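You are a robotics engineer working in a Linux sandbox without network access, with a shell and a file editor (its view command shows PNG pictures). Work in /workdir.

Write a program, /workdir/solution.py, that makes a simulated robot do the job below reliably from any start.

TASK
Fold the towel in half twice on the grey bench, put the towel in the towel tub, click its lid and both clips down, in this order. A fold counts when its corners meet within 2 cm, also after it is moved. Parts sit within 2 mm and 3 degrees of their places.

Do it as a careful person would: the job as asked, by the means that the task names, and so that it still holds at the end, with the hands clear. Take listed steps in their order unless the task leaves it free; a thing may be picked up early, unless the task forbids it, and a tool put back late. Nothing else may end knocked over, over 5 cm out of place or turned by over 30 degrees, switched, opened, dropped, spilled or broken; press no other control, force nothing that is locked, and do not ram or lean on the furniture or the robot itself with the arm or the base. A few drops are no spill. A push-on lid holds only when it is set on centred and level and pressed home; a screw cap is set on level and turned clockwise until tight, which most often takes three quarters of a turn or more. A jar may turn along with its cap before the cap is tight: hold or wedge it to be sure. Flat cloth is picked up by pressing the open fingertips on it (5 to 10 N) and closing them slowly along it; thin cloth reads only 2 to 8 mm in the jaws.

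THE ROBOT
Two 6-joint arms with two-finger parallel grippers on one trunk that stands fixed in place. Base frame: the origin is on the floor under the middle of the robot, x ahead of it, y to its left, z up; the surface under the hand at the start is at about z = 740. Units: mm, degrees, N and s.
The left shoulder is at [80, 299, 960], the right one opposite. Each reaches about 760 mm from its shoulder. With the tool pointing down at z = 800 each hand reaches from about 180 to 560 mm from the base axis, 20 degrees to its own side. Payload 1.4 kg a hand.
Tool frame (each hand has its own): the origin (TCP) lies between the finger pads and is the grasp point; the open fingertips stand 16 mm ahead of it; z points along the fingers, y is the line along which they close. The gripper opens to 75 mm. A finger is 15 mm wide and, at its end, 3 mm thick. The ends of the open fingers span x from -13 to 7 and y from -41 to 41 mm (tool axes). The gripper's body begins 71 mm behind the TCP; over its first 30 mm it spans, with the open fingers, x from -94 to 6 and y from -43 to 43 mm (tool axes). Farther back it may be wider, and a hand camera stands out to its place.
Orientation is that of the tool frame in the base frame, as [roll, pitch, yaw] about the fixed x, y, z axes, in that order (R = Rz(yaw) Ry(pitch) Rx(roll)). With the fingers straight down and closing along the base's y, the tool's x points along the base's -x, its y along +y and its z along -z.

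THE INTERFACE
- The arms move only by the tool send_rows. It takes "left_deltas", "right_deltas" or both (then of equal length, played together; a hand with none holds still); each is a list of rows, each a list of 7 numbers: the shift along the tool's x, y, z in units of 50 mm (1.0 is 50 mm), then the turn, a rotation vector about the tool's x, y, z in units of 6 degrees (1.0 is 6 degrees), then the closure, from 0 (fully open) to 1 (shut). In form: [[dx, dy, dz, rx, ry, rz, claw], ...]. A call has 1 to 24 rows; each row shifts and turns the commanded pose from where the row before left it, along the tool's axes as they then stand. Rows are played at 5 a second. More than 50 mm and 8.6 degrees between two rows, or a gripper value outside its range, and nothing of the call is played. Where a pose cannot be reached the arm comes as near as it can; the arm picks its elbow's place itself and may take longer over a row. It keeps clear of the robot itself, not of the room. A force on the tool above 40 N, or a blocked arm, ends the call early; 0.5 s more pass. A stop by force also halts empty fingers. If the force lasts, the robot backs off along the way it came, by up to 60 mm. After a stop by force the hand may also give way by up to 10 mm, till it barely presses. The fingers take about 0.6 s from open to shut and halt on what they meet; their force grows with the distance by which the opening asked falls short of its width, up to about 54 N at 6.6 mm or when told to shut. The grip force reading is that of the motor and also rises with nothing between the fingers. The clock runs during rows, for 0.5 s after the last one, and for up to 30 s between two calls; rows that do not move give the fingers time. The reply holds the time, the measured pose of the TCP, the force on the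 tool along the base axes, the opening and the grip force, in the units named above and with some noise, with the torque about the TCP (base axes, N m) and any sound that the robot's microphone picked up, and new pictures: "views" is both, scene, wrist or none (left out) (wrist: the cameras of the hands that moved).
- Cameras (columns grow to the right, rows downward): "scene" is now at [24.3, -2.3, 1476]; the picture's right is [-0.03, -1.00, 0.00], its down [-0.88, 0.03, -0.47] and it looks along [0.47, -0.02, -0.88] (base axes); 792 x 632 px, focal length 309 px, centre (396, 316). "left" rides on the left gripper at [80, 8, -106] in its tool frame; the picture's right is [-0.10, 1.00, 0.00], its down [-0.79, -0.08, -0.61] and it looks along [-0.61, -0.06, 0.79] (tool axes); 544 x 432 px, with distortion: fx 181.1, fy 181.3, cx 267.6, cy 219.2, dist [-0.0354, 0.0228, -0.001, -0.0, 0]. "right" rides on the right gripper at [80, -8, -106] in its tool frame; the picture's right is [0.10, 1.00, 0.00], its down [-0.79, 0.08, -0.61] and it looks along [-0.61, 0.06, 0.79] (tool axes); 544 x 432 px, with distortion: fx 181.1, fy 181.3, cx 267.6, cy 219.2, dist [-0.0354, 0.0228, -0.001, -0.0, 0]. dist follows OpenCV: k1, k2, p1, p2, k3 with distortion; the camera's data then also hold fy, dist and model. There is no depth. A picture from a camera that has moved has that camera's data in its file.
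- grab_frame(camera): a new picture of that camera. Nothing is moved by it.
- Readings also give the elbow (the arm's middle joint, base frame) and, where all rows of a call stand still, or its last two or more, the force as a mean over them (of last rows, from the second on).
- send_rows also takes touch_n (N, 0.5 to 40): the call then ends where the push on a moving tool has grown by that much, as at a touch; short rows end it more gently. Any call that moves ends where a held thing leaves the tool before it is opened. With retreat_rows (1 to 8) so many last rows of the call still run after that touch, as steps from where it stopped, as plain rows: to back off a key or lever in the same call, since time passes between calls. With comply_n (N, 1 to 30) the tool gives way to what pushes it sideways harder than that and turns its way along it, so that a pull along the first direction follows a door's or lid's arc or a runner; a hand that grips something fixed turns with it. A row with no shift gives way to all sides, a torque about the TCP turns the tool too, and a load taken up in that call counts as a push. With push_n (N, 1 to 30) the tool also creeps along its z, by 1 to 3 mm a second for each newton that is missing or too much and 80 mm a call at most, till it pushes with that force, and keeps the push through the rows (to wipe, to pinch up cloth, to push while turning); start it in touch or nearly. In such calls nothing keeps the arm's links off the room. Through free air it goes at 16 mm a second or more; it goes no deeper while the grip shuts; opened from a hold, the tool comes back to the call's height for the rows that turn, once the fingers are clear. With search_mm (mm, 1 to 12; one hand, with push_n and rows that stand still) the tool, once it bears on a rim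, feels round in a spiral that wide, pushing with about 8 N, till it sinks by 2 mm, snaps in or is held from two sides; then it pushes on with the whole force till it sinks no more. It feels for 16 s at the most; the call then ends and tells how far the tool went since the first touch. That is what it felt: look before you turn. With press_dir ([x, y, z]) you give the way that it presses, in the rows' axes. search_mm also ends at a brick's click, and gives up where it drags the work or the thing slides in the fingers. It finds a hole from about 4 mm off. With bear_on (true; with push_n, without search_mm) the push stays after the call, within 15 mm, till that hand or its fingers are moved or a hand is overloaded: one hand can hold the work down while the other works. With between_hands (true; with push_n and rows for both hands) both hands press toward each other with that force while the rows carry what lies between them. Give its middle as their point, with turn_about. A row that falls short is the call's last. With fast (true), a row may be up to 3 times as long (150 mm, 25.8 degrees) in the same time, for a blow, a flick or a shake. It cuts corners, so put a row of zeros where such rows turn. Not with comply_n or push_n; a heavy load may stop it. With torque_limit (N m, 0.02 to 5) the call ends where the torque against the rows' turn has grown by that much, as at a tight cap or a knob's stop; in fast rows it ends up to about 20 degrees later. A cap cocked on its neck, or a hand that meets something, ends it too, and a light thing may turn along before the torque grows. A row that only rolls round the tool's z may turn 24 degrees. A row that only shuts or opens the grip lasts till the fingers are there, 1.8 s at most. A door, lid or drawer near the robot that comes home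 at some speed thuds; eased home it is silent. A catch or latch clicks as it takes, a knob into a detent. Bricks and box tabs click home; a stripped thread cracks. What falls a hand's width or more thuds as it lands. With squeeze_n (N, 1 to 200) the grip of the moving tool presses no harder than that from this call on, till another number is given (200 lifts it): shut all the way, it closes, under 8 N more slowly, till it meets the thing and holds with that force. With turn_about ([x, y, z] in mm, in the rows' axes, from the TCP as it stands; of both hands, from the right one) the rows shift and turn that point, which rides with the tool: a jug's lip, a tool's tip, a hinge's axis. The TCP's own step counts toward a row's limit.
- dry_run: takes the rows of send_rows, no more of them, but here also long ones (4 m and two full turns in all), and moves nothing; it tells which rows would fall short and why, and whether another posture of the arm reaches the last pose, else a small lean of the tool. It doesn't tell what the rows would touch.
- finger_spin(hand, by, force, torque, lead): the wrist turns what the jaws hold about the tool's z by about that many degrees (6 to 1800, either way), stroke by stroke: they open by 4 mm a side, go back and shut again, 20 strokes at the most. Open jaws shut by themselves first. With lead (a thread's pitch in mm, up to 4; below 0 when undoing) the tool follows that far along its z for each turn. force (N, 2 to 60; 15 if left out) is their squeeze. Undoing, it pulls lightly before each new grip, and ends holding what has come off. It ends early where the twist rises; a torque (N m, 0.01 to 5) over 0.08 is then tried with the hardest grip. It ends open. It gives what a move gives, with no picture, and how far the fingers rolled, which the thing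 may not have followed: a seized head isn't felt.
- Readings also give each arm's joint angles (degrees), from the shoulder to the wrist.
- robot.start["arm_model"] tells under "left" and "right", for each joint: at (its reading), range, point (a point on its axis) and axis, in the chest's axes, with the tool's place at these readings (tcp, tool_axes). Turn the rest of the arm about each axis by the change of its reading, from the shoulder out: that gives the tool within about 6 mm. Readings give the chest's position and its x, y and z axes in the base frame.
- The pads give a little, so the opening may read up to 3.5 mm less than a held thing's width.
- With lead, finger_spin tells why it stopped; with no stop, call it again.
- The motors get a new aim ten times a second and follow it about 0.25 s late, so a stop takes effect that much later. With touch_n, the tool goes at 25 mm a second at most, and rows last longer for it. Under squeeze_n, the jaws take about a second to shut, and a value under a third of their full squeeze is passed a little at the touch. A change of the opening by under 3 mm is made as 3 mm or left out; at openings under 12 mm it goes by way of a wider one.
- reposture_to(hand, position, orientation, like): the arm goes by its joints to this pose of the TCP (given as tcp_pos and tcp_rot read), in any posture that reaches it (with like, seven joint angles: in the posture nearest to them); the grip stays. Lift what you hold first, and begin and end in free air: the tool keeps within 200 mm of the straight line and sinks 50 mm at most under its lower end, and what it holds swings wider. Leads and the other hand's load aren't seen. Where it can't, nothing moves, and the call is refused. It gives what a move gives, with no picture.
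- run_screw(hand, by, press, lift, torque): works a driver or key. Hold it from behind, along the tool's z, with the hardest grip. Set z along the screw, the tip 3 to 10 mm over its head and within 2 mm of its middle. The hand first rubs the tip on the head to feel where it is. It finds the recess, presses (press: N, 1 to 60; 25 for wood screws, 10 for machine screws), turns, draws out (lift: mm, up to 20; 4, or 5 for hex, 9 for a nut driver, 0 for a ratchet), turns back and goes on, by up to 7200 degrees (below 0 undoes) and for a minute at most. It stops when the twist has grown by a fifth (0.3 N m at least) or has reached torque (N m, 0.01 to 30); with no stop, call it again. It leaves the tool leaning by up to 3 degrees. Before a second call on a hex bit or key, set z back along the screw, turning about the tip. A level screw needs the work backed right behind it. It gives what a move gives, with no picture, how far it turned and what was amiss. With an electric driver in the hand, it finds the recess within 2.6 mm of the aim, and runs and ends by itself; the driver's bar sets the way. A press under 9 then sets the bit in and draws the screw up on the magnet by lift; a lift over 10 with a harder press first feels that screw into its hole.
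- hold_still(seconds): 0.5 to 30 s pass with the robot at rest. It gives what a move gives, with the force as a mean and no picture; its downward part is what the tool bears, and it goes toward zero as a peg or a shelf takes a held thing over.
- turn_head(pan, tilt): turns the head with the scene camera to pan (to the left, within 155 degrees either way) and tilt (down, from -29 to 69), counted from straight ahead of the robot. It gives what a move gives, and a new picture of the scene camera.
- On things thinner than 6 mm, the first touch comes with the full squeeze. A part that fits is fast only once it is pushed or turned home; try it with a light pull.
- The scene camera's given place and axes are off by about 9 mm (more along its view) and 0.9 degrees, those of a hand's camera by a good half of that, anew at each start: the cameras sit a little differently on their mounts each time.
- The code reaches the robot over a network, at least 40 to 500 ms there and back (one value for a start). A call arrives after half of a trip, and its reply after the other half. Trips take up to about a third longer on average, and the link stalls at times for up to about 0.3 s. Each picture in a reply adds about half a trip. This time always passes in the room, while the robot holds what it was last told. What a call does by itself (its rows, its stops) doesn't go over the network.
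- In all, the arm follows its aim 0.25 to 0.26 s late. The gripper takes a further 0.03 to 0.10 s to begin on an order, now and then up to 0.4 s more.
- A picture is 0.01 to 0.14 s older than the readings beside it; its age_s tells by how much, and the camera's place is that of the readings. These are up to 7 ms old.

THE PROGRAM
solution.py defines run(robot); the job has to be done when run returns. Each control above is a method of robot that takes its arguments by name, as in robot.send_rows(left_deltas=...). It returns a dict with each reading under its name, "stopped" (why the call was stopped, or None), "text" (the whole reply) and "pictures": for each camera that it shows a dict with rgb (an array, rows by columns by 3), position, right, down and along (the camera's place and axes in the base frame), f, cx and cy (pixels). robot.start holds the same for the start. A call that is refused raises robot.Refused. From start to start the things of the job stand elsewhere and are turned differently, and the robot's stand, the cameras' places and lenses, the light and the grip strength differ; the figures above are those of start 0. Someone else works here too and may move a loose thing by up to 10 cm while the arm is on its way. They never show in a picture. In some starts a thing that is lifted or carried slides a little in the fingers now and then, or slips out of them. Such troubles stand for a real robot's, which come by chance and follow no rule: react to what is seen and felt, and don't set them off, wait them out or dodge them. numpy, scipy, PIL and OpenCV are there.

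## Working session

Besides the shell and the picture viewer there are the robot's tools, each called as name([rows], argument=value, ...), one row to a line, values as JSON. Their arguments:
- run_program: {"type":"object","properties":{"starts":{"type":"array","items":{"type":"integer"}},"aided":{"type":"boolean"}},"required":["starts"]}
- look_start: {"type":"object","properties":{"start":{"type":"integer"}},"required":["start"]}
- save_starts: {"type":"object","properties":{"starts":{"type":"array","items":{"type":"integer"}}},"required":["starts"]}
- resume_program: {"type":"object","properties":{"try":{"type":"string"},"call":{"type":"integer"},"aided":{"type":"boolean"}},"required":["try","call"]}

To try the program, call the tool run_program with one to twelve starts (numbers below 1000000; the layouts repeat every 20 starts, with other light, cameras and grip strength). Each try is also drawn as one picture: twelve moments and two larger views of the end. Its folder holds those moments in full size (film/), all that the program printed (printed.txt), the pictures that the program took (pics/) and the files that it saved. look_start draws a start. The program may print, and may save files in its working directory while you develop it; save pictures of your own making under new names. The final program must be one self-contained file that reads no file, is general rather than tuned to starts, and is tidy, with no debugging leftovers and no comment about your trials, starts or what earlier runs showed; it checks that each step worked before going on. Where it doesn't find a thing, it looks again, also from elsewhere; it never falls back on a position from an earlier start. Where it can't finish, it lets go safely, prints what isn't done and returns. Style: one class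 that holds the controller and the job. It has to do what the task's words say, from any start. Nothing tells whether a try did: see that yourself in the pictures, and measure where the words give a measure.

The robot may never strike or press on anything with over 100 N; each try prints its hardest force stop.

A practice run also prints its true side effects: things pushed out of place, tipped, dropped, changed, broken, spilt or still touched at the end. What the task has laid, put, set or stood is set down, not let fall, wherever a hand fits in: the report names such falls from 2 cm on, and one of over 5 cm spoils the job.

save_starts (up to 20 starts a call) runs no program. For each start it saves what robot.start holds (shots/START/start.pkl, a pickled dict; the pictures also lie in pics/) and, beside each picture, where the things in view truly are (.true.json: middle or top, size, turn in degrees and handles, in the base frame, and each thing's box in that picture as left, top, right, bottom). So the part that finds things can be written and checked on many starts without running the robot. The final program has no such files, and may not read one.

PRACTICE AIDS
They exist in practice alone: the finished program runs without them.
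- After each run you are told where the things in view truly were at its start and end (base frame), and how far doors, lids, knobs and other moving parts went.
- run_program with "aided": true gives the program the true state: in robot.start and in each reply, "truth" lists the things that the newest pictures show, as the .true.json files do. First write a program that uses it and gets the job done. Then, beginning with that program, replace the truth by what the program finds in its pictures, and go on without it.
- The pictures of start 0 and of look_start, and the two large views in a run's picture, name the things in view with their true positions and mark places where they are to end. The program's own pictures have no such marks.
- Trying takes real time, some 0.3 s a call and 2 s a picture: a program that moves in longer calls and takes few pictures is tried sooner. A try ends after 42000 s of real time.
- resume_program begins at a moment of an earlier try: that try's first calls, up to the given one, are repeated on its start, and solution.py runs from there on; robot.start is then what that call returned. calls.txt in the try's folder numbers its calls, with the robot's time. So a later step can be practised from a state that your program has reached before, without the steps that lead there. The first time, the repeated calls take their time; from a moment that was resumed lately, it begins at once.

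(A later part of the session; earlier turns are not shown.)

run_program(starts=[0,1,3,5,7,9,12,15], aided=true)

```text
start 0: the program ran to its end; ended at 84 s after 50 calls; force stops 0; side effects: none; picture: runs/011_start0/film.png
truly, at the start (base frame, mm): towel middle [389.0, -105.0, 742.0], its own corners [[247.0, -282.0, 743.0], [527.0, -281.0, 741.0], [538.0, 70.0, 741.0], [243.0, 71.0, 741.0]], 95% lying open; grey bench top [469.0, 350.0, 740.0], turned -90.0 degrees; towel tub top [608.0, 284.0, 744.0], turned -103.0 degrees; towel tub middle [608.0, 284.0, 769.0], turned -103.0 degrees; blue tub lid middle [340.0, 230.0, 758.0], turned 95.0 degrees; right tub clip middle [328.0, 362.0, 754.0], turned to 99.8 degrees (shut 0.0, open 100.0); left tub clip middle [352.0, 98.0, 754.0], turned to 99.8 degrees (shut 0.0, open 100.0); crumpled t-shirt middle [372.0, 545.0, 770.0], its own corners (two of the hem, then the upper outer ends) [[295.0, 565.0, 742.0], [361.0, 516.0, 744.0], [360.0, 459.0, 741.0], [317.0, 634.0, 741.0]], the middle of its top edge [471.0, 520.0, 749.0], 18% lying open
truly, at the end (base frame, mm): towel middle [389.0, -105.0, 742.0], its own corners [[247.0, -282.0, 743.0], [527.0, -281.0, 741.0], [538.0, 70.0, 741.0], [243.0, 71.0, 741.0]], 95% lying open; grey bench top [469.0, 350.0, 740.0], turned -90.0 degrees; towel tub top [606.0, 279.0, 744.0], turned -102.0 degrees; towel tub middle [606.0, 279.0, 769.0], turned -102.0 degrees; blue tub lid middle [306.0, 290.0, 758.0], turned 96.0 degrees; crumpled t-shirt middle [372.0, 545.0, 770.0], its own corners (two of the hem, then the upper outer ends) [[295.0, 565.0, 742.0], [361.0, 516.0, 744.0], [360.0, 459.0, 741.0], [317.0, 634.0, 741.0]],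 the middle of its top edge [471.0, 520.0, 749.0], 18% lying open; right tub clip middle [292.0, 421.0, 754.0], turned to 99.7 degrees (shut 0.0, open 100.0); folded orange t-shirt middle [372.0, 835.0, 771.0], turned -89.0 degrees; folded orange t-shirt middle [381.0, 828.0, 750.0], turned -91.0 degrees
truly, parts that move: right tub clip turns from 0 (shut) to 100 (open) degrees: 99.8 at the start, 99.7 to 99.8 on the way, 99.7 at the end; left tub clip turns from 0 (shut) to 100 (open) degrees: 99.8 at the start, 99.8 to 99.8 on the way, 99.8 at the end

start 1: the program ran to its end; ended at 78 s after 52 calls; force stops 0; side effects: none; picture: runs/011_start1/film.png
truly, at the start (base frame, mm): towel middle [389.0, -105.0, 742.0], its own corners [[247.0, -282.0, 743.0], [527.0, -281.0, 741.0], [538.0, 70.0, 741.0], [243.0, 71.0, 741.0]], 95% lying open; grey bench top [469.0, 350.0, 740.0], turned -90.0 degrees; towel tub top [600.0, 241.0, 744.0], turned -95.0 degrees; towel tub middle [600.0, 241.0, 769.0], turned -95.0 degrees; blue tub lid middle [337.0, 254.0, 758.0], turned -92.0 degrees; right tub clip middle [333.0, 121.0, 754.0], turned to 99.9 degrees (shut 0.0, open 100.0); left tub clip middle [340.0, 386.0, 754.0], turned to 99.9 degrees (shut 0.0, open 100.0); crumpled t-shirt middle [372.0, 545.0, 770.0], its own corners (two of the hem, then the upper outer ends) [[295.0, 565.0, 742.0], [361.0, 516.0, 744.0], [360.0, 459.0, 741.0], [317.0, 634.0, 741.0]], the middle of its top edge [471.0, 520.0, 749.0], 18% lying open
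truly, at the end (base frame, mm): towel middle [389.0, -105.0, 742.0], its own corners [[247.0, -282.0, 743.0], [527.0, -281.0, 741.0], [538.0, 70.0, 741.0], [243.0, 71.0, 741.0]], 95% lying open; grey bench top [469.0, 350.0, 740.0], turned -90.0 degrees; towel tub top [600.0, 241.0, 744.0], turned -94.0 degrees; towel tub middle [600.0, 241.0, 769.0], turned -94.0 degrees; blue tub lid middle [356.0, 230.0, 758.0], turned -91.0 degrees; crumpled t-shirt middle [372.0, 545.0, 770.0], its own corners (two of the hem, then the upper outer ends) [[295.0, 565.0, 742.0], [361.0, 516.0, 744.0], [360.0, 459.0, 741.0], [317.0, 634.0, 741.0]], the middle of its top edge [471.0, 520.0, 749.0], 18% lying open; left tub clip middle [359.0, 363.0, 754.0], turned to 99.9 degrees (shut 0.0, open 100.0); folded orange t-shirt middle [372.0, 835.0, 771.0], turned -89.0 degrees; folded orange t-shirt middle [381.0, 828.0, 750.0], turned -91.0 degrees
truly, parts that move: right tub clip turns from 0 (shut) to 100 (open) degrees: 99.9 at the start, 99.9 to 99.9 on the way, 99.9 at the end; left tub clip turns from 0 (shut) to 100 (open) degrees: 99.9 at the start, 99.9 to 99.9 on the way, 99.9 at the end

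start 3: the program ran to its end; ended at 69 s after 41 calls; force stops 0; side effects: none; picture: runs/011_start3/film.png
truly, at the start (base frame, mm): towel middle [463.0, -212.0, 742.0], its own corners [[319.0, -388.0, 743.0], [600.0, -389.0, 741.0], [613.0, -38.0, 741.0], [318.0, -35.0, 741.0]], 95% lying open; grey bench top [519.0, 250.0, 740.0], turned -90.0 degrees; towel tub top [652.0, 154.0, 744.0], turned 69.0 degrees; towel tub middle [652.0, 154.0, 769.0], turned 69.0 degrees; blue tub lid middle [389.0, 155.0, 758.0], turned -90.0 degrees; right tub clip middle [389.0, 22.0, 754.0], turned to 99.9 degrees (shut 0.0, open 100.0); left tub clip middle [389.0, 288.0, 754.0], turned to 99.9 degrees (shut 0.0, open 100.0); crumpled t-shirt middle [422.0, 445.0, 770.0], its own corners (two of the hem, then the upper outer ends) [[345.0, 465.0, 742.0], [411.0, 416.0, 744.0], [410.0, 359.0, 741.0], [367.0, 534.0, 741.0]], the middle of its top edge [521.0, 420.0, 749.0], 18% lying open
truly, at the end (base frame, mm): towel middle [463.0, -212.0, 742.0], its own corners [[319.0, -388.0, 743.0], [600.0, -389.0, 741.0], [613.0, -38.0, 741.0], [318.0, -35.0, 741.0]], 95% lying open; grey bench top [519.0, 250.0, 740.0], turned -90.0 degrees; towel tub middle [647.0, 159.0, 769.0], turned 68.0 degrees; blue tub lid middle [647.0, 159.0, 808.0], turned -112.0 degrees; crumpled t-shirt middle [422.0, 445.0, 770.0], its own corners (two of the hem, then the upper outer ends) [[345.0, 465.0, 742.0], [411.0, 416.0, 744.0], [410.0, 359.0, 741.0], [367.0, 534.0, 741.0]], the middle of its top edge [521.0, 420.0, 749.0], 18% lying open; folded orange t-shirt middle [422.0, 735.0, 771.0], turned -89.0 degrees; folded orange t-shirt middle [431.0, 728.0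, 750.0], turned -91.0 degrees
truly, parts that move: right tub clip turns from 0 (shut) to 100 (open) degrees: 99.9 at the start, -0 to 99.9 on the way, -0 at the end; left tub clip turns from 0 (shut) to 100 (open) degrees: 99.9 at the start, 99.8 to 99.9 on the way, 99.8 at the end; mailer front wall turns from 90 (shut) to 0 (open) degrees: 0 at the start, 0 to 0 on the way, 0 at the end

start 5: the program ran to its end; ended at 124 s after 59 calls; force stops 0; side effects: none; picture: runs/011_start5/film.png
truly, at the start (base frame, mm): towel middle [407.0, -41.0, 742.0], its own corners [[253.0, -208.0, 743.0], [532.0, -227.0, 741.0], [568.0, 123.0, 741.0], [273.0, 145.0, 741.0]], 94% lying open; grey bench top [519.0, 400.0, 740.0], turned -90.0 degrees; towel tub top [672.0, 378.0, 744.0], turned -8.0 degrees; towel tub middle [672.0, 378.0, 769.0], turned -8.0 degrees; blue tub lid middle [380.0, 329.0, 758.0], turned -95.0 degrees; left tub clip middle [391.0, 461.0, 754.0], turned to 99.9 degrees (shut 0.0, open 100.0); right tub clip middle [369.0, 197.0, 754.0], turned to 99.9 degrees (shut 0.0, open 100.0); crumpled t-shirt middle [422.0, 595.0, 770.0], its own corners (two of the hem, then the upper outer ends) [[345.0, 615.0, 742.0], [411.0, 566.0, 744.0], [410.0, 509.0, 741.0], [367.0, 684.0, 741.0]], the middle of its top edge [521.0, 570.0, 749.0], 18% lying open
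truly, at the end (base frame, mm): towel middle [406.0, -52.0, 742.0], its own corners [[248.0, -215.0, 743.0], [538.0, -234.0, 741.0], [569.0, 108.0, 741.0], [274.0, 133.0, 741.0]], 95% lying open; towel tub middle [441.0, 230.0, 769.0], turned -94.0 degrees; blue tub lid middle [445.0, 295.0, 810.0], turned -94.0 degrees; crumpled t-shirt middle [422.0, 595.0, 770.0], its own corners (two of the hem, then the upper outer ends) [[345.0, 615.0, 742.0], [411.0, 566.0, 744.0], [410.0, 509.0, 741.0], [367.0, 684.0, 741.0]], the middle of its top edge [521.0, 570.0, 749.0], 18% lying open; left tub clip middle [453.0, 416.0, 782.0], turned to 8.4 degrees (shut 0.0, open 100.0); folded orange t-shirt middle [422.0, 885.0, 771.0], turned -89.0 degrees; folded orange t-shirt middle [431.0, 878.0, 750.0], turned -91.0 degrees
truly, parts that move: left tub clip turns from 0 (shut) to 100 (open) degrees: 99.9 at the start, 8.1 to 99.9 on the way, 8.4 at the end; right tub clip turns from 0 (shut) to 100 (open) degrees: 99.9 at the start, -0 to 100 on the way, -0 at the end; mailer front wall turns from 90 (shut) to 0 (open) degrees: 0 at the start, 0 to 0 on the way, 0 at the end

start 7: the program ran to its end; ended at 95 s after 55 calls; force stops 0; side effects: none; picture: runs/011_start7/film.png
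truly, at the start (base frame, mm): towel middle [389.0, -155.0, 742.0], its own corners [[247.0, -332.0, 743.0], [527.0, -331.0, 741.0], [538.0, 20.0, 741.0], [243.0, 21.0, 741.0]], 95% lying open; grey bench top [469.0, 300.0, 740.0], turned -90.0 degrees; towel tub top [595.0, 138.0, 744.0], turned -3.0 degrees; towel tub middle [595.0, 138.0, 769.0], turned -3.0 degrees; blue tub lid middle [339.0, 156.0, 758.0], turned -94.0 degrees; right tub clip middle [331.0, 24.0, 754.0], turned to 99.9 degrees (shut 0.0, open 100.0); left tub clip middle [347.0, 289.0, 754.0], turned to 99.9 degrees (shut 0.0, open 100.0); crumpled t-shirt middle [372.0, 495.0, 770.0], its own corners (two of the hem, then the upper outer ends) [[295.0, 515.0, 742.0], [361.0, 466.0, 744.0], [360.0, 409.0, 741.0], [317.0, 584.0, 741.0]], the middle of its top edge [471.0, 470.0, 749.0], 18% lying open
truly, at the end (base frame, mm): towel middle [389.0, -156.0, 742.0], its own corners [[247.0, -332.0, 743.0], [527.0, -331.0, 741.0], [532.0, 18.0, 741.0], [243.0, 20.0, 741.0]], 94% lying open; towel tub middle [402.0, 165.0, 769.0], turned -92.0 degrees; blue tub lid middle [402.0, 165.0, 808.0], turned -92.0 degrees; crumpled t-shirt middle [372.0, 495.0, 770.0], its own corners (two of the hem, then the upper outer ends) [[295.0, 515.0, 742.0], [361.0, 466.0, 744.0], [360.0, 409.0, 741.0], [317.0, 584.0, 741.0]], the middle of its top edge [471.0, 470.0, 749.0], 18% lying open; folded orange t-shirt middle [372.0, 785.0, 771.0], turned -89.0 degrees; folded orange t-shirt middle [381.0, 778.0, 750.0], turned -91.0 degrees; left tub clip middle [405.0, 285.0, 785.0], turned to -0.0 degrees (shut 0.0, open 100.0)
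truly, parts that move: right tub clip turns from 0 (shut) to 100 (open) degrees: 99.9 at the start, -0 to 99.9 on the way, -0 at the end; left tub clip turns from 0 (shut) to 100 (open) degrees: 99.9 at the start, -0 to 99.9 on the way, -0 at the end

start 9: the program ran to its end; ended at 59 s after 41 calls; force stops 0; side effects: none; picture: runs/011_start9/film.png
truly, at the start (base frame, mm): towel middle [477.0, -39.0, 742.0], its own corners [[327.0, -210.0, 743.0], [607.0, -221.0, 741.0], [634.0, 129.0, 741.0], [339.0, 143.0, 741.0]], 94% lying open; grey bench top [519.0, 400.0, 740.0], turned -90.0 degrees; towel tub top [657.0, 331.0, 744.0], turned -100.0 degrees; towel tub middle [657.0, 331.0, 769.0], turned -100.0 degrees; blue tub lid middle [384.0, 353.0, 758.0], turned -88.0 degrees; right tub clip middle [388.0, 221.0, 754.0], turned to 99.9 degrees (shut 0.0, open 100.0); left tub clip middle [380.0, 486.0, 754.0], turned to 99.9 degrees (shut 0.0, open 100.0); crumpled t-shirt middle [422.0, 595.0, 770.0], its own corners (two of the hem, then the upper outer ends) [[345.0, 615.0, 742.0], [411.0, 566.0, 744.0], [410.0, 509.0, 741.0], [367.0, 684.0, 741.0]], the middle of its top edge [521.0, 570.0, 749.0], 18% lying open
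truly, at the end (base frame, mm): towel middle [477.0, -39.0, 742.0], its own corners [[327.0, -210.0, 743.0], [607.0, -221.0, 741.0], [634.0, 129.0, 741.0], [339.0, 143.0, 741.0]], 94% lying open; grey bench top [519.0, 400.0, 740.0], turned -90.0 degrees; towel tub middle [639.0, 344.0, 769.0], turned -101.0 degrees; blue tub lid middle [639.0, 344.0, 808.0], turned -101.0 degrees; crumpled t-shirt middle [422.0, 595.0, 770.0], its own corners (two of the hem, then the upper outer ends) [[345.0, 615.0, 742.0], [411.0, 566.0, 744.0], [410.0, 509.0, 741.0], [367.0, 684.0, 741.0]], the middle of its top edge [521.0, 570.0, 749.0], 18% lying open; folded orange t-shirt middle [422.0, 885.0, 771.0], turned -89.0 degrees; folded orange t-shirt middle [431.0, 878.0, 750.0], turned -91.0 degrees; left tub clip middle [665.0, 474.0, 803.0], turned to 99.8 degrees (shut 0.0, open 100.0)
truly, parts that move: right tub clip turns from 0 (shut) to 100 (open) degrees: 99.9 at the start, -0 to 99.9 on the way, -0 at the end; left tub clip turns from 0 (shut) to 100 (open) degrees: 99.9 at the start, 99.8 to 99.9 on the way, 99.8 at the end; mailer front wall turns from 90 (shut) to 0 (open) degrees: 0 at the start, 0 to 0 on the way, 0 at the end

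start 12: the program ran to its end; ended at 77 s after 52 calls; force stops 0; side effects: none; picture: runs/011_start12/film.png
truly, at the start (base frame, mm): towel middle [360.0, -105.0, 742.0], its own corners [[204.0, -270.0, 743.0], [483.0, -292.0, 741.0], [522.0, 57.0, 741.0], [228.0, 82.0, 741.0]], 94% lying open; grey bench top [469.0, 350.0, 740.0], turned -90.0 degrees; towel tub top [602.0, 313.0, 744.0], turned -81.0 degrees; towel tub middle [602.0, 313.0, 769.0], turned -81.0 degrees; blue tub lid middle [350.0, 229.0, 758.0], turned -92.0 degrees; left tub clip middle [355.0, 362.0, 754.0], turned to 99.9 degrees (shut 0.0, open 100.0); right tub clip middle [345.0, 97.0, 754.0], turned to 99.9 degrees (shut 0.0, open 100.0); crumpled t-shirt middle [372.0, 545.0, 770.0], its own corners (two of the hem, then the upper outer ends) [[295.0, 565.0, 742.0], [361.0, 516.0, 744.0], [360.0, 459.0, 741.0], [317.0, 634.0, 741.0]], the middle of its top edge [471.0, 520.0, 749.0], 18% lying open
truly, at the end (base frame, mm): towel middle [360.0, -105.0, 742.0], its own corners [[204.0, -270.0, 743.0], [483.0, -292.0, 741.0], [522.0, 57.0, 741.0], [228.0, 82.0, 741.0]], 94% lying open; grey bench top [469.0, 350.0, 740.0], turned -90.0 degrees; towel tub top [601.0, 314.0, 744.0], turned -80.0 degrees; towel tub middle [601.0, 314.0, 769.0], turned -80.0 degrees; blue tub lid middle [345.0, 228.0, 758.0], turned -92.0 degrees; crumpled t-shirt middle [372.0, 545.0, 770.0], its own corners (two of the hem, then the upper outer ends) [[295.0, 565.0, 742.0], [361.0, 516.0, 744.0], [360.0, 459.0, 741.0], [317.0, 634.0, 741.0]], the middle of its top edge [471.0, 520.0, 749.0], 18% lying open; left tub clip middle [350.0, 360.0, 754.0], turned to 99.6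 degrees (shut 0.0, open 100.0); folded orange t-shirt middle [372.0, 835.0, 771.0], turned -89.0 degrees; folded orange t-shirt middle [381.0, 828.0, 750.0], turned -91.0 degrees
truly, parts that move: left tub clip turns from 0 (shut) to 100 (open) degrees: 99.9 at the start, 99.6 to 99.9 on the way, 99.6 at the end; right tub clip turns from 0 (shut) to 100 (open) degrees: 99.9 at the start, 99.7 to 99.9 on the way, 99.7 at the end

start 15: the program ran to its end; ended at 108 s after 57 calls; force stops 0; side effects: none; picture: runs/011_start15/film.png
truly, at the start (base frame, mm): towel middle [518.0, -155.0, 742.0], its own corners [[375.0, -332.0, 743.0], [656.0, -332.0, 741.0], [667.0, 20.0, 741.0], [372.0, 21.0, 741.0]], 94% lying open; grey bench top [569.0, 300.0, 740.0], turned -90.0 degrees; towel tub top [696.0, 251.0, 744.0], turned 6.0 degrees; towel tub middle [696.0, 251.0, 769.0], turned 6.0 degrees; blue tub lid middle [429.0, 185.0, 758.0], turned -84.0 degrees; left tub clip middle [416.0, 316.0, 754.0], turned to 99.9 degrees (shut 0.0, open 100.0); right tub clip middle [442.0, 53.0, 754.0], turned to 99.9 degrees (shut 0.0, open 100.0); crumpled t-shirt middle [472.0, 495.0, 770.0], its own corners (two of the hem, then the upper outer ends) [[395.0, 515.0, 742.0], [461.0, 466.0, 744.0], [460.0, 409.0, 741.0], [417.0, 584.0, 741.0]], the middle of its top edge [571.0, 470.0, 749.0], 18% lying open
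truly, at the end (base frame, mm): towel middle [518.0, -155.0, 742.0], its own corners [[375.0, -332.0, 743.0], [656.0, -332.0, 741.0], [667.0, 20.0, 741.0], [372.0, 21.0, 741.0]], 94% lying open; towel tub middle [501.0, 188.0, 769.0], turned -83.0 degrees; blue tub lid middle [501.0, 188.0, 808.0], turned -83.0 degrees; crumpled t-shirt middle [472.0, 495.0, 770.0], its own corners (two of the hem, then the upper outer ends) [[395.0, 515.0, 742.0], [461.0, 466.0, 744.0], [460.0, 409.0, 741.0], [417.0, 584.0, 741.0]], the middle of its top edge [571.0, 470.0, 749.0], 18% lying open; folded orange t-shirt middle [472.0, 785.0, 771.0], turned -89.0 degrees; folded orange t-shirt middle [481.0, 778.0, 750.0], turned -91.0 degrees; left tub clip middle [487.0, 308.0, 785.0], turned to -0.0 degrees (shut 0.0, open 100.0)
truly, parts that move: left tub clip turns from 0 (shut) to 100 (open) degrees: 99.9 at the start, 0 to 99.9 on the way, -0 at the end; right tub clip turns from 0 (shut) to 100 (open) degrees: 99.9 at the start, 0 to 100 on the way, -0 at the end; mailer right front ear turns from 90 (shut) to 0 (open) degrees: -0 at the start, -0 to -0 on the way, -0 at the end; mailer front wall turns from 90 (shut) to 0 (open) degrees: 0 at the start, 0 to 0 on the way, 0 at the end
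```

```bash
cd /workdir; cut -c1-190 runs/011_start0/log.txt | sed -E 's/ t[0-9]+ r[0-9]+//; s/np.float64//g; s/\.0\b//g; s/([0-9]\.[0-9]{2})[0-9]+/\1/g'
```

```text
True True
tilt 20 False
tubview [(0.03), (0.60)]
est [610.3 288.5 798. ] 77.59 [342.7 230.7 740. ] [340, 230, 758]
lidview [(0.47), (0.23)]
ST #7 down tub [608, 284] -103 0 lid-tub [-302.     5.5  -49. ] 19 0 clips 99.8 99.7 op 75 F [2.5, -0.9, -0.9] err [ 1.1 -1.5  0.7]
ST #8 shut tub [608, 284] -103 0 lid-tub [-302.     5.5  -49. ] 19 0 clips 99.8 99.7 op 0 F [-0.6, -0.4, 0.7] err [ 0.2 -1.3  0.3]
[(0)] [341.3 233.3  93.3   0.1   0.4  95.8]
ST #10 lift tub [608, 284] -103 0 lid-tub [-302.     5.5  -49. ] 19 0 clips 99.8 99.7 op 0 F [-0.2, 0.6, -1.4] err [ 0.5  0.9 -1.4]
[(0), (0)] [-1.3 -0.8 31.1] [-0.1 -0.5 -0. ]
ST #13 over tub [608, 284] -103 0 lid-tub [-302.     5.5  -49. ] 19 0 clips 99.8 99.7 op 0 F [0.9, 0.3, -0.3] err [-0.7 -0.1  4.7]
[(0), (0)] [ 0.3 -0.3 14.9] [-0.  -0.1 -0. ]
ST #16 over tub [608, 284] -103 0 lid-tub [-302.     5.5  -49. ] 19 0 clips 99.8 99.7 op 0 F [-11.2, 0.4, -0.7] err [-0.4 -0.4  2.6]
ST #17 over tub [608, 284] -103 0 lid-tub [-302.     5.5  -49. ] 19 0 clips 99.8 99.7 op 0 F [-3.3, -0.3, -0.6] err [ 0.5 -0.2  2.6]
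ST #18 set tub [608, 284] -103 0 lid-tub [-302.     5.5  -49. ] 19 0 clips 99.8 99.7 op 0 F [-10.4, -0.4, -0.5] err [-6.7  0.4 -9.4]
ST #19 8 tub [608, 284] -103 0 lid-tub [-302.     5.5  -49. ] 19 0 clips 99.8 99.7 op 0 F [6.4, -1.4, -0.5] err [-24.8   0.  -32.7]
ST #20 16 tub [608, 284] -103 0 lid-tub [-302.     5.5  -49. ] 19 0 clips 99.8 99.7 op 0 F [7.3, -0.1, 1.9] err [-48.9   2.  -61.6]
ST #21 25 tub [608, 284] -103 0 lid-tub [-302.     5.5  -49. ] 19 0 clips 99.8 99.7 op 0 F [10.1, 0.1, 8.9] err [-51.    0.6 -63.7]
[(0), (0)] [ -3.4   1.4 -10.4] [ 0.4  1.5 -0.1]
ST #24 pressed tub [608, 284] -103 0 lid-tub [-302.     5.5  -49. ] 19 0 clips 99.8 99.7 op 0 F [9.9, -0.8, -0.8] err [-3.3  0.8 -7.9]
work [0. 0. 0.]
[(0)]
ST #29 swept tub [608, 284] -103 0 lid-tub [-302.     5.5  -49. ] 19 0 clips 99.8 99.7 op 58 F [3, 1.3, 0.6] err [-0.8 -0.3 -4.8]
ST #30 bear tub [608, 284] -103 0 lid-tub [-302.     5.5  -49. ] 19 0 clips 99.8 99.7 op 57.7 F [7.1, 2.4, 9.1] err [-16.9   4.4 -33.2]
ST #33 squeeze tub [608, 284] -103 0 lid-tub [-302.     5.5  -49. ] 19 0 clips 99.8 99.7 op 49.3 F [-1.2, 0, 10] err [-17.2   7.  -35.5]
ST #34 squeeze tub [608, 284] -103 0 lid-tub [-302.     5.5  -49. ] 19 0 clips 99.8 99.7 op 43.7 F [1.1, -0.2, 9.4] err [-17.5   7.9 -36.8]
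ST #35 squeeze tub [608, 284] -103 0 lid-tub [-302.     5.5  -49. ] 19 0 clips 99.8 99.7 op 37.5 F [0.5, 0.4, 8.4] err [-18.3   8.5 -38.3]
ST #37 off tub [608, 284] -103 0 lid-tub [-302.     5.5  -49. ] 19 0 clips 99.8 99.7 op 57.7 F [0.2, 0.5, -0.9] err [ 0.  -1.6 -1.5]
ST #40 swept tub [608, 284] -103 0 lid-tub [-302.     5.5  -49. ] 19 0 clips 99.8 99.7 op 57.7 F [0.8, -1, 0.7] err [ 1.2 -1.   1.7]
ST #41 bear tub [608, 284] -103 0 lid-tub [-302.     5.5  -49. ] 19 0 clips 99.8 99.7 op 57.4 F [3.7, -2.2, 8.6] err [-20.3  -5.2 -35.5]
ST #44 squeeze tub [608, 284] -103 0 lid-tub [-302.     5.5  -49. ] 19 0 clips 99.8 99.7 op 49.9 F [-1.3, 0.5, 8.6] err [-21.6  -6.4 -37.2]
ST #45 squeeze tub [608, 283] -103 0 lid-tub [-302.     6.5  -49. ] 19 0 clips 99.8 99.7 op 43.7 F [0.6, -0.5, 7.1] err [-22.6  -6.8 -38.7]
ST #46 squeeze tub [606, 279] -102 0 lid-tub [-300.    10.5  -49. ] 18 0 clips 99.8 99.7 op 37.5 F [0.2, 0.3, 6.6] err [-23.8  -6.5 -40.2]
ST #48 off tub [606, 279] -102 0 lid-tub [-300.    10.5  -49. ] 18 0 clips 99.8 99.7 op 57.4 F [-3.2, 1.5, -0.3] err [3.  0.9 3.2]
ST #50 end tub [606, 279] -102 0 lid-tub [-300.    10.5  -49. ] 18 0 clips 99.8 99.7 op 57.4 F [-3.3, -5.7, -3.5] err [-1.   2.2  0.6]
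```

```bash
cd /workdir; cat > dev/sl.sh <<'E'
sed -E 's/ t[0-9]+ r[0-9]+//; s/np.float64//g; s/\.0\b//g; s/([0-9]\.[0-9]{2})[0-9]+/\1/g; s/^(ST|TW) //; s/  +/ /g; s/out of reach, approached as far as the arm can//; s/, /,/g; s/\. / /g; s/\.\]/]/g' $1
E
for s in 3 7 ; do echo == $s; sh dev/sl.sh runs/011_start$s/log.txt | sed -E 's/ F \[.*//; s/clips 99.[0-9] 99.[0-9]//; s/lid-tub//' | cut -c1-130; done
```

```text
== 3
True True
tilt 35 False
tubview [(0),(0.57)]
est [655.7 158.7 798 ] 70.30 [384.6 154.9 740 ] [389,155,758]
lidview [(0.41),(0.16)]
#7 down tub [652,154] 69 0  [-263 1 -49] 21 0  op 75
#8 shut tub [652,154] 69 0  [-263 -1 -49] 21 0  op 59.5
[(0.33)] [375.5 159.7 89.1 -0 1.4 91.4]
#10 lift tub [652,154] 69 0  [-271 3 37] 21 2  op 59.5
[(0.39),(0.53)] [-2.4 -4.1 25.4] [-0.5 -0 0.1]
#13 over tub [652,154] 69 0  [-3.5 -5 26 ] 0 1  op 59.5
[(0.38),(0.58)] [ 0.9 -1 20.1] [-0.2 -0.3 -0.2]
#16 over tub [652,154] 69 0  [-1 -3 21] 0 1  op 59.5
#17 over tub [652,154] 69 0  [-2 -2 15] 0 1  op 59.5
#18 set tub [652,153] 69 0  [ 1 -1 1] 0 1  op 59.5
 >> 19 ['heard: snap']
#19 wiggle tub [654,150] 69 0  [0 0 0.5] 0 0  op 59.5
#20 wiggle tub [651,144] 69 0  [-0.5 -0.5 1 ] 0 0  op 59.5
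#21 8 tub [650,144] 69 0  [0.5 0 0.5] 0 0  op 59.5
[(0.37),(0.58)] [ 0.7 -7.8 -0.3] [-0 -0.5 0.3]
#24 pressed tub [650,144] 69 0  [0.5 0 1 ] 0 0  op 59.5
work [-10 0 0]
#25 pulled tub [645,152] 68 0  [0 0 0.5] 0 0  op 59.5
[(0.49)]
no path
#31 swept tub [645,152] 68 0  [0 0.5 0 ] 0 0 clips 99.9 9.6 op 58.3
#32 bear tub [645,152] 68 0  [0 0.5 0.5] 0 0 clips 99.9 8.4 op 59.3
#35 squeeze tub [645,152] 68 0  [0 0.5 0.5] 0 0 clips 99.9 2.3 op 52.2
 >> 36 ['heard: click']
#36 squeeze tub [645,153] 68 0  [ 0 -0.5 0.5] 0 0 clips 99.9 -0 op 46.4
#37 squeeze tub [645,153] 68 0  [ 0 -0.5 0.5] 0 0 clips 99.9 -0 op 40.9
#39 off tub [647,159] 68 0  [0.5 0.5 0 ] 0 0 clips 99.8 -0 op 58
#41 end tub [647,159] 68 0  [0.5 0.5 0 ] 0 0 clips 99.8 -0 op 58
== 7
True True
tilt 25 True
tubview [(0),(0.69)]
#6 pulled tub [580,139] -3 0  [-241 17.5 -49 ] 89 0  op 75
tubview [(0),(0.76)]
est [594.8 137.3 798 ] -3.25 [353.2 154.4 740 ] [339,156,758]
lidview [(0.46),(0.46)]
#11 down tub [580,139] -3 0  [-241 17.5 -49 ] 89 0  op 45.3
#12 shut tub [580,139] -3 0  [-241.5 17.5 -49 ] 89 0  op 15.3
[(0.29)] [347.2 157.7 90.9 0.3 0.8 85.7]
#14 lift tub [580,139] -3 0  [-246.5 19.5 41.5] 89 1  op 15.3
[(0.52),(0.77)] [-2.3 6.4 25 ] [ 1.1 0.6 -0.4]
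#17 over tub [580,139] -3 0  [-1.5 6.5 23.5] 0 1  op 15.3
[(0.52),(0.77)] [ 1.2 3.4 15.8] [0.1 0.5 0.2]
#20 over tub [580,139] -3 0  [ 1 4.5 14.5] 0 1  op 15.3
#21 over tub [580,139] -3 0  [ 1 2 10] 0 0  op 15.3
 >> 22 ['heard: snap']
#22 set tub [580,139] -3 0  [-0.5 0 0.5] 0 0  op 15.3
#23 8 tub [579,139] -3 0  [0.5 0 0.5] 0 0  op 15.3
[(0.52),(0.75)] [-0.4 -0.8 1.4] [-0.1 -0.2 0 ]
#26 pressed tub [580,139] -3 0  [-0.5 0 0.5] 0 0  op 15.3
work [-181.3 18.4 0 ]
#28 pulled tub [399,157] -92 0  [0 0 0.5] 0 0  op 15.3
[(0.40)]
#34 swept tub [399,157] -93 0  [-0.5 0 0 ] 1 0 clips 22.6 99.9 op 47.1
#35 bear tub [398,157] -93 0  [0.5 0 0.5] 1 0 clips 21.4 99.9 op 47.7
#38 squeeze tub [398,158] -93 0  [ 0 -0.5 0.5] 1 0 clips 8.4 99.9 op 40.2
 >> 39 ['heard: click','stopped in row 3 (left hand): the held thing left the tool; the commanded pose is now the measured one']
#39 squeeze tub [398,151] -92 0  [0.5 0 0 ] 0 0 clips -0 99.9 op 33.9
#40 squeeze tub [398,151] -92 0  [0.5 0 0.5] 0 0 clips -0 99.9 op 27.9
#42 off tub [398,151] -92 0  [0.5 0 0 ] 0 0 clips -0 99.9 op 48.3
#45 swept tub [400,158] -92 0  [0 0 0.5] 0 0 clips -0 8 op 47.7
#46 bear tub [400,158] -92 0  [0 0 0.5] 0 0 clips -0 8.4 op 48.3
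 >> 49 ['heard: click','stopped in row 3 (left hand): the held thing left the tool; the commanded pose is now the measured one']
#49 squeeze tub [402,165] -92 0  [-0.5 0 0 ] 0 0 clips 0 -0 op 39.9
#50 squeeze tub [402,165] -92 0  [-0.5 0 0.5] 0 0 clips -0 -0 op 34.2
#51 squeeze tub [402,165] -92 0  [-0.5 0 0.5] 0 0 clips -0 -0 op 28.5
#53 off tub [402,165] -92 0  [-0.5 0 0 ] 0 0 clips -0 -0 op 48.6
#55 end tub [402,165] -92 0  [-0.5 0 0 ] 0 0 clips -0 -0 op 48.6
```

```bash
cd /workdir; for s in 5 9 15 12; do echo == $s; sh dev/sl.sh runs/011_start$s/log.txt | sed -E 's/ F \[.*//; s/clips 99.[0-9] 99.[0-9]//; s/lid-tub//' | grep -vE "^#[0-9]+ (down|swept|bear|off|end)|True|view|^tilt" | cut -c1-110 | head -$([ $s = 12 ] && echo 7 || echo 27); done
```

```text
== 5
#6 pulled tub [663,379] -9 0  [-282.5 -50.5 -49 ] -86 0  op 75
est [669.4 381.3 798 ] -9.69 [386.5 328.9 740 ] [380,329,758]
#12 shut tub [663,379] -9 0  [-282.5 -50.5 -49 ] -86 0  op 15.5
[(0.38)] [386.4 329.4 87.4 -0.5 0.5 85.2]
#14 lift tub [663,379] -9 0  [-282 -50.5 38 ] -86 0  op 15.5
[(0.57),(0.49)] [-14.2 0.4 18.9] [0.3 3.3 0.2]
#17 over tub [663,379] -9 0  [-15 0.5 18.5] 0 4  op 15.5
[(0.57),(0.52)] [-14.1 0.7 17.2] [0.4 2.6 0.3]
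#20 over tub [663,379] -9 0  [-15 0.5 17 ] 0 4 clips 99.9 100 op 15.5
#21 over tub [663,379] -9 0  [-15 0.5 16.5] 0 3 clips 99.9 100 op 15.5
#22 set tub [663,379] -9 0  [-15.5 0 8 ] 0 1 clips 99.9 96 op 15.5
#23 wiggle tub [663,378] -9 0  [-15 2 5] 0 2 clips 99.9 94.5 op 15.5
#24 wiggle tub [663,377] -8 0  [-15 1.5 5 ] 0 2 clips 99.9 95.1 op 15.5
#25 8 tub [663,377] -8 0  [-15 1.5 5 ] 0 2 clips 99.9 95.2 op 15.5
#26 16 tub [663,377] -8 0  [-15 1.5 5 ] 0 2 clips 99.9 95.3 op 15.5
#27 25 tub [663,377] -8 0  [-15 1.5 5 ] 0 2 clips 99.9 95.4 op 15.5
[(0.55),(0.55)] [-13.1 0.1 4.2] [-0.4 -3.1 0.8]
#30 pressed tub [663,377] -8 0  [-14.5 1.5 5 ] 0 2 clips 99.9 95.7 op 15.5
work [-223.2 -50.9 0 ]
#32 pulled tub [441,247] -95 0  [ 3.5 46 5 ] -1 3 clips 99.8 95.7 op 15.5
[(0.36)]
#42 squeeze tub [441,246] -95 0  [ 3.5 41.5 11.5] 0 9 clips 8.2 95.6 op 50.2
#43 squeeze tub [441,245] -94 0  [ 3.5 40.5 13 ] -1 10 clips 8.3 95.6 op 44.6
#44 squeeze tub [441,243] -94 0  [ 5 60.5 39.5] 0 36 clips 8.1 95.6 op 38.8
#53 squeeze tub [441,229] -94 0  [ 4 51.5 3.5] 0 3 clips 8.4 3.3 op 50.8
 >> 54 ['heard: click']
#54 squeeze tub [441,229] -94 0  [ 4 53 3.5] 0 3 clips 8.4 0.4 op 44.6
== 9
est [661.1 339.3 798 ] 80.64 [379.2 355.9 740 ] [384,353,758]
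#8 shut tub [657,331] -100 0  [-273.5 20 -48 ] 12 0  op 59.6
[(0.33)] [366.8 357.1 90.2 -0.4 1.7 93.2]
#10 lift tub [657,331] -100 0  [-281.5 19 39.5] 12 2  op 59.6
[(0.36),(0.45)] [-3.9 0.9 16.7] [-0 0.8 0.7]
#13 over tub [657,331] -100 0  [-4.5 5 16 ] 0 1  op 59.6
[(0.37),(0.32)] [ 5.4 -0.1 24.6] [-0.4 -1.1 -0.1]
#16 over tub [657,331] -100 0  [ 4 3 24.5] -1 1  op 59.6
#17 over tub [657,331] -100 0  [-1.5 3 10 ] -1 1  op 59.6
#18 set tub [657,331] -100 0  [-3 3.5 9 ] -1 1  op 59.6
#19 wiggle tub [653,333] -101 0  [0.5 0.5 2 ] 0 1  op 59.6
 >> 20 ['heard: snap']
#20 wiggle tub [653,331] -102 0  [0 0.5 0.5] 0 0  op 59.6
#21 8 tub [653,331] -102 0  [0 0.5 0.5] 0 0  op 59.6
[(0.35),(0.54)] [-2.5 -1.7 0.8] [ 0.1 -0.6 -0.7]
#24 pressed tub [653,332] -102 0  [0.5 0.5 0.5] 0 0  op 59.6
work [-20 0 0]
#25 pulled tub [638,336] -101 0  [0.5 0 0 ] 0 0  op 59.6
[(0.49)]
no path
#35 squeeze tub [638,336] -101 0  [-0.5 0 0.5] 0 0 clips 99.9 3 op 64
 >> 36 ['heard: click']
#36 squeeze tub [638,337] -101 0  [0.5 0 0.5] 0 0 clips 99.9 -0 op 57.2
#37 squeeze tub [639,338] -101 0  [-0.5 0 0.5] 0 0 clips 99.8 -0 op 51.6
== 15
#6 pulled tub [689,250] 6 0  [-259.5 -65.5 -49 ] -90 0  op 74.9
est [698.4 249 798 ] 6.67 [440.1 182.5 740 ] [429,185,758]
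#12 shut tub [689,250] 6 0  [-259 -65.5 -49 ] -90 0  op 15.4
[(0.53)] [437.1 181.6 86.7 0.2 0.9 95.8]
#14 lift tub [689,250] 6 0  [-262.5 -65.5 36.5] -90 1  op 15.4
[(0.59),(0.65)] [-6.1 2.9 26.7] [ 0.8 1.3 -0.5]
#17 over tub [689,250] 6 0  [-5.5 3.5 25.5] 0 2  op 15.4
[(0.59),(0.63)] [-0.6 0.8 13.5] [0.1 0.4 0.1]
#20 over tub [689,250] 6 0  [-1 1.5 12 ] 1 1  op 15.4
#21 over tub [689,250] 6 0  [ 0 1 11.5] 1 1  op 15.4
 >> 22 ['heard: snap']
#22 set tub [689,251] 6 0  [ 0 -0.5 0.5] 1 0  op 15.4
#23 wiggle tub [691,248] 7 0  [0 0 0.5] 0 0  op 15.4
#24 wiggle tub [691,245] 7 0  [ 0 -0.5 0.5] 0 0 clips 99.9 100 op 15.4
#25 8 tub [691,245] 7 0  [0 0 0.5] 0 0 clips 99.9 100 op 15.4
[(0.59),(0.64)] [ 2.1 -5.6 2.4] [ 0.1 -0.4 0.2]
#28 pressed tub [691,245] 7 0  [0 0 0.5] 0 0 clips 99.9 100 op 15.4
work [-198.9 -66.5 0 ]
#30 pulled tub [498,186] -84 0  [0.5 0.5 0.5] 0 0 clips 99.9 100 op 15.4
[(0.35)]
#40 squeeze tub [498,186] -84 0  [0.5 0 0.5] 0 0 clips 7.1 100 op 41.6
 >> 41 ['heard: click','stopped in row 2 (left hand): the held thing left the tool; the commanded pose is now 
#41 squeeze tub [500,178] -84 0  [-0.5 0 0 ] 0 0 clips 0 99.9 op 31.5
#42 squeeze tub [500,178] -84 0  [0 0 0.5] 0 0 clips 0 99.9 op 27.6
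 >> 51 ['heard: click']
#51 squeeze tub [500,180] -84 0  [0.5 0.5 0.5] 1 0 clips -0 0 op 42
 >> 52 ['stopped in row 1 (left hand): the held thing left the tool; the commanded pose is now the measured on
== 12
est [599.8 314 798 ] 98.43 [347.8 227.6 740 ] [350,229,758]
#8 shut tub [602,313] -81 0  [-252 -86 -49] -11 0  op 59.5
 >> 9 ['stopped in row 5 (left hand): the held thing left the tool; the commanded pose is now the measured one
[(0)] [348.5 228.4 60.2 0.1 0.6 87.4]
#10 lift tub [602,313] -81 0  [-257.5 -85 -49 ] -11 0  op 0
[(0),(0)] [ 1 0.4 29.2] [ 0.2 -0.5 0 ]
#13 over tub [602,313] -81 0  [-257.5 -85 -49 ] -11 0  op 0
```

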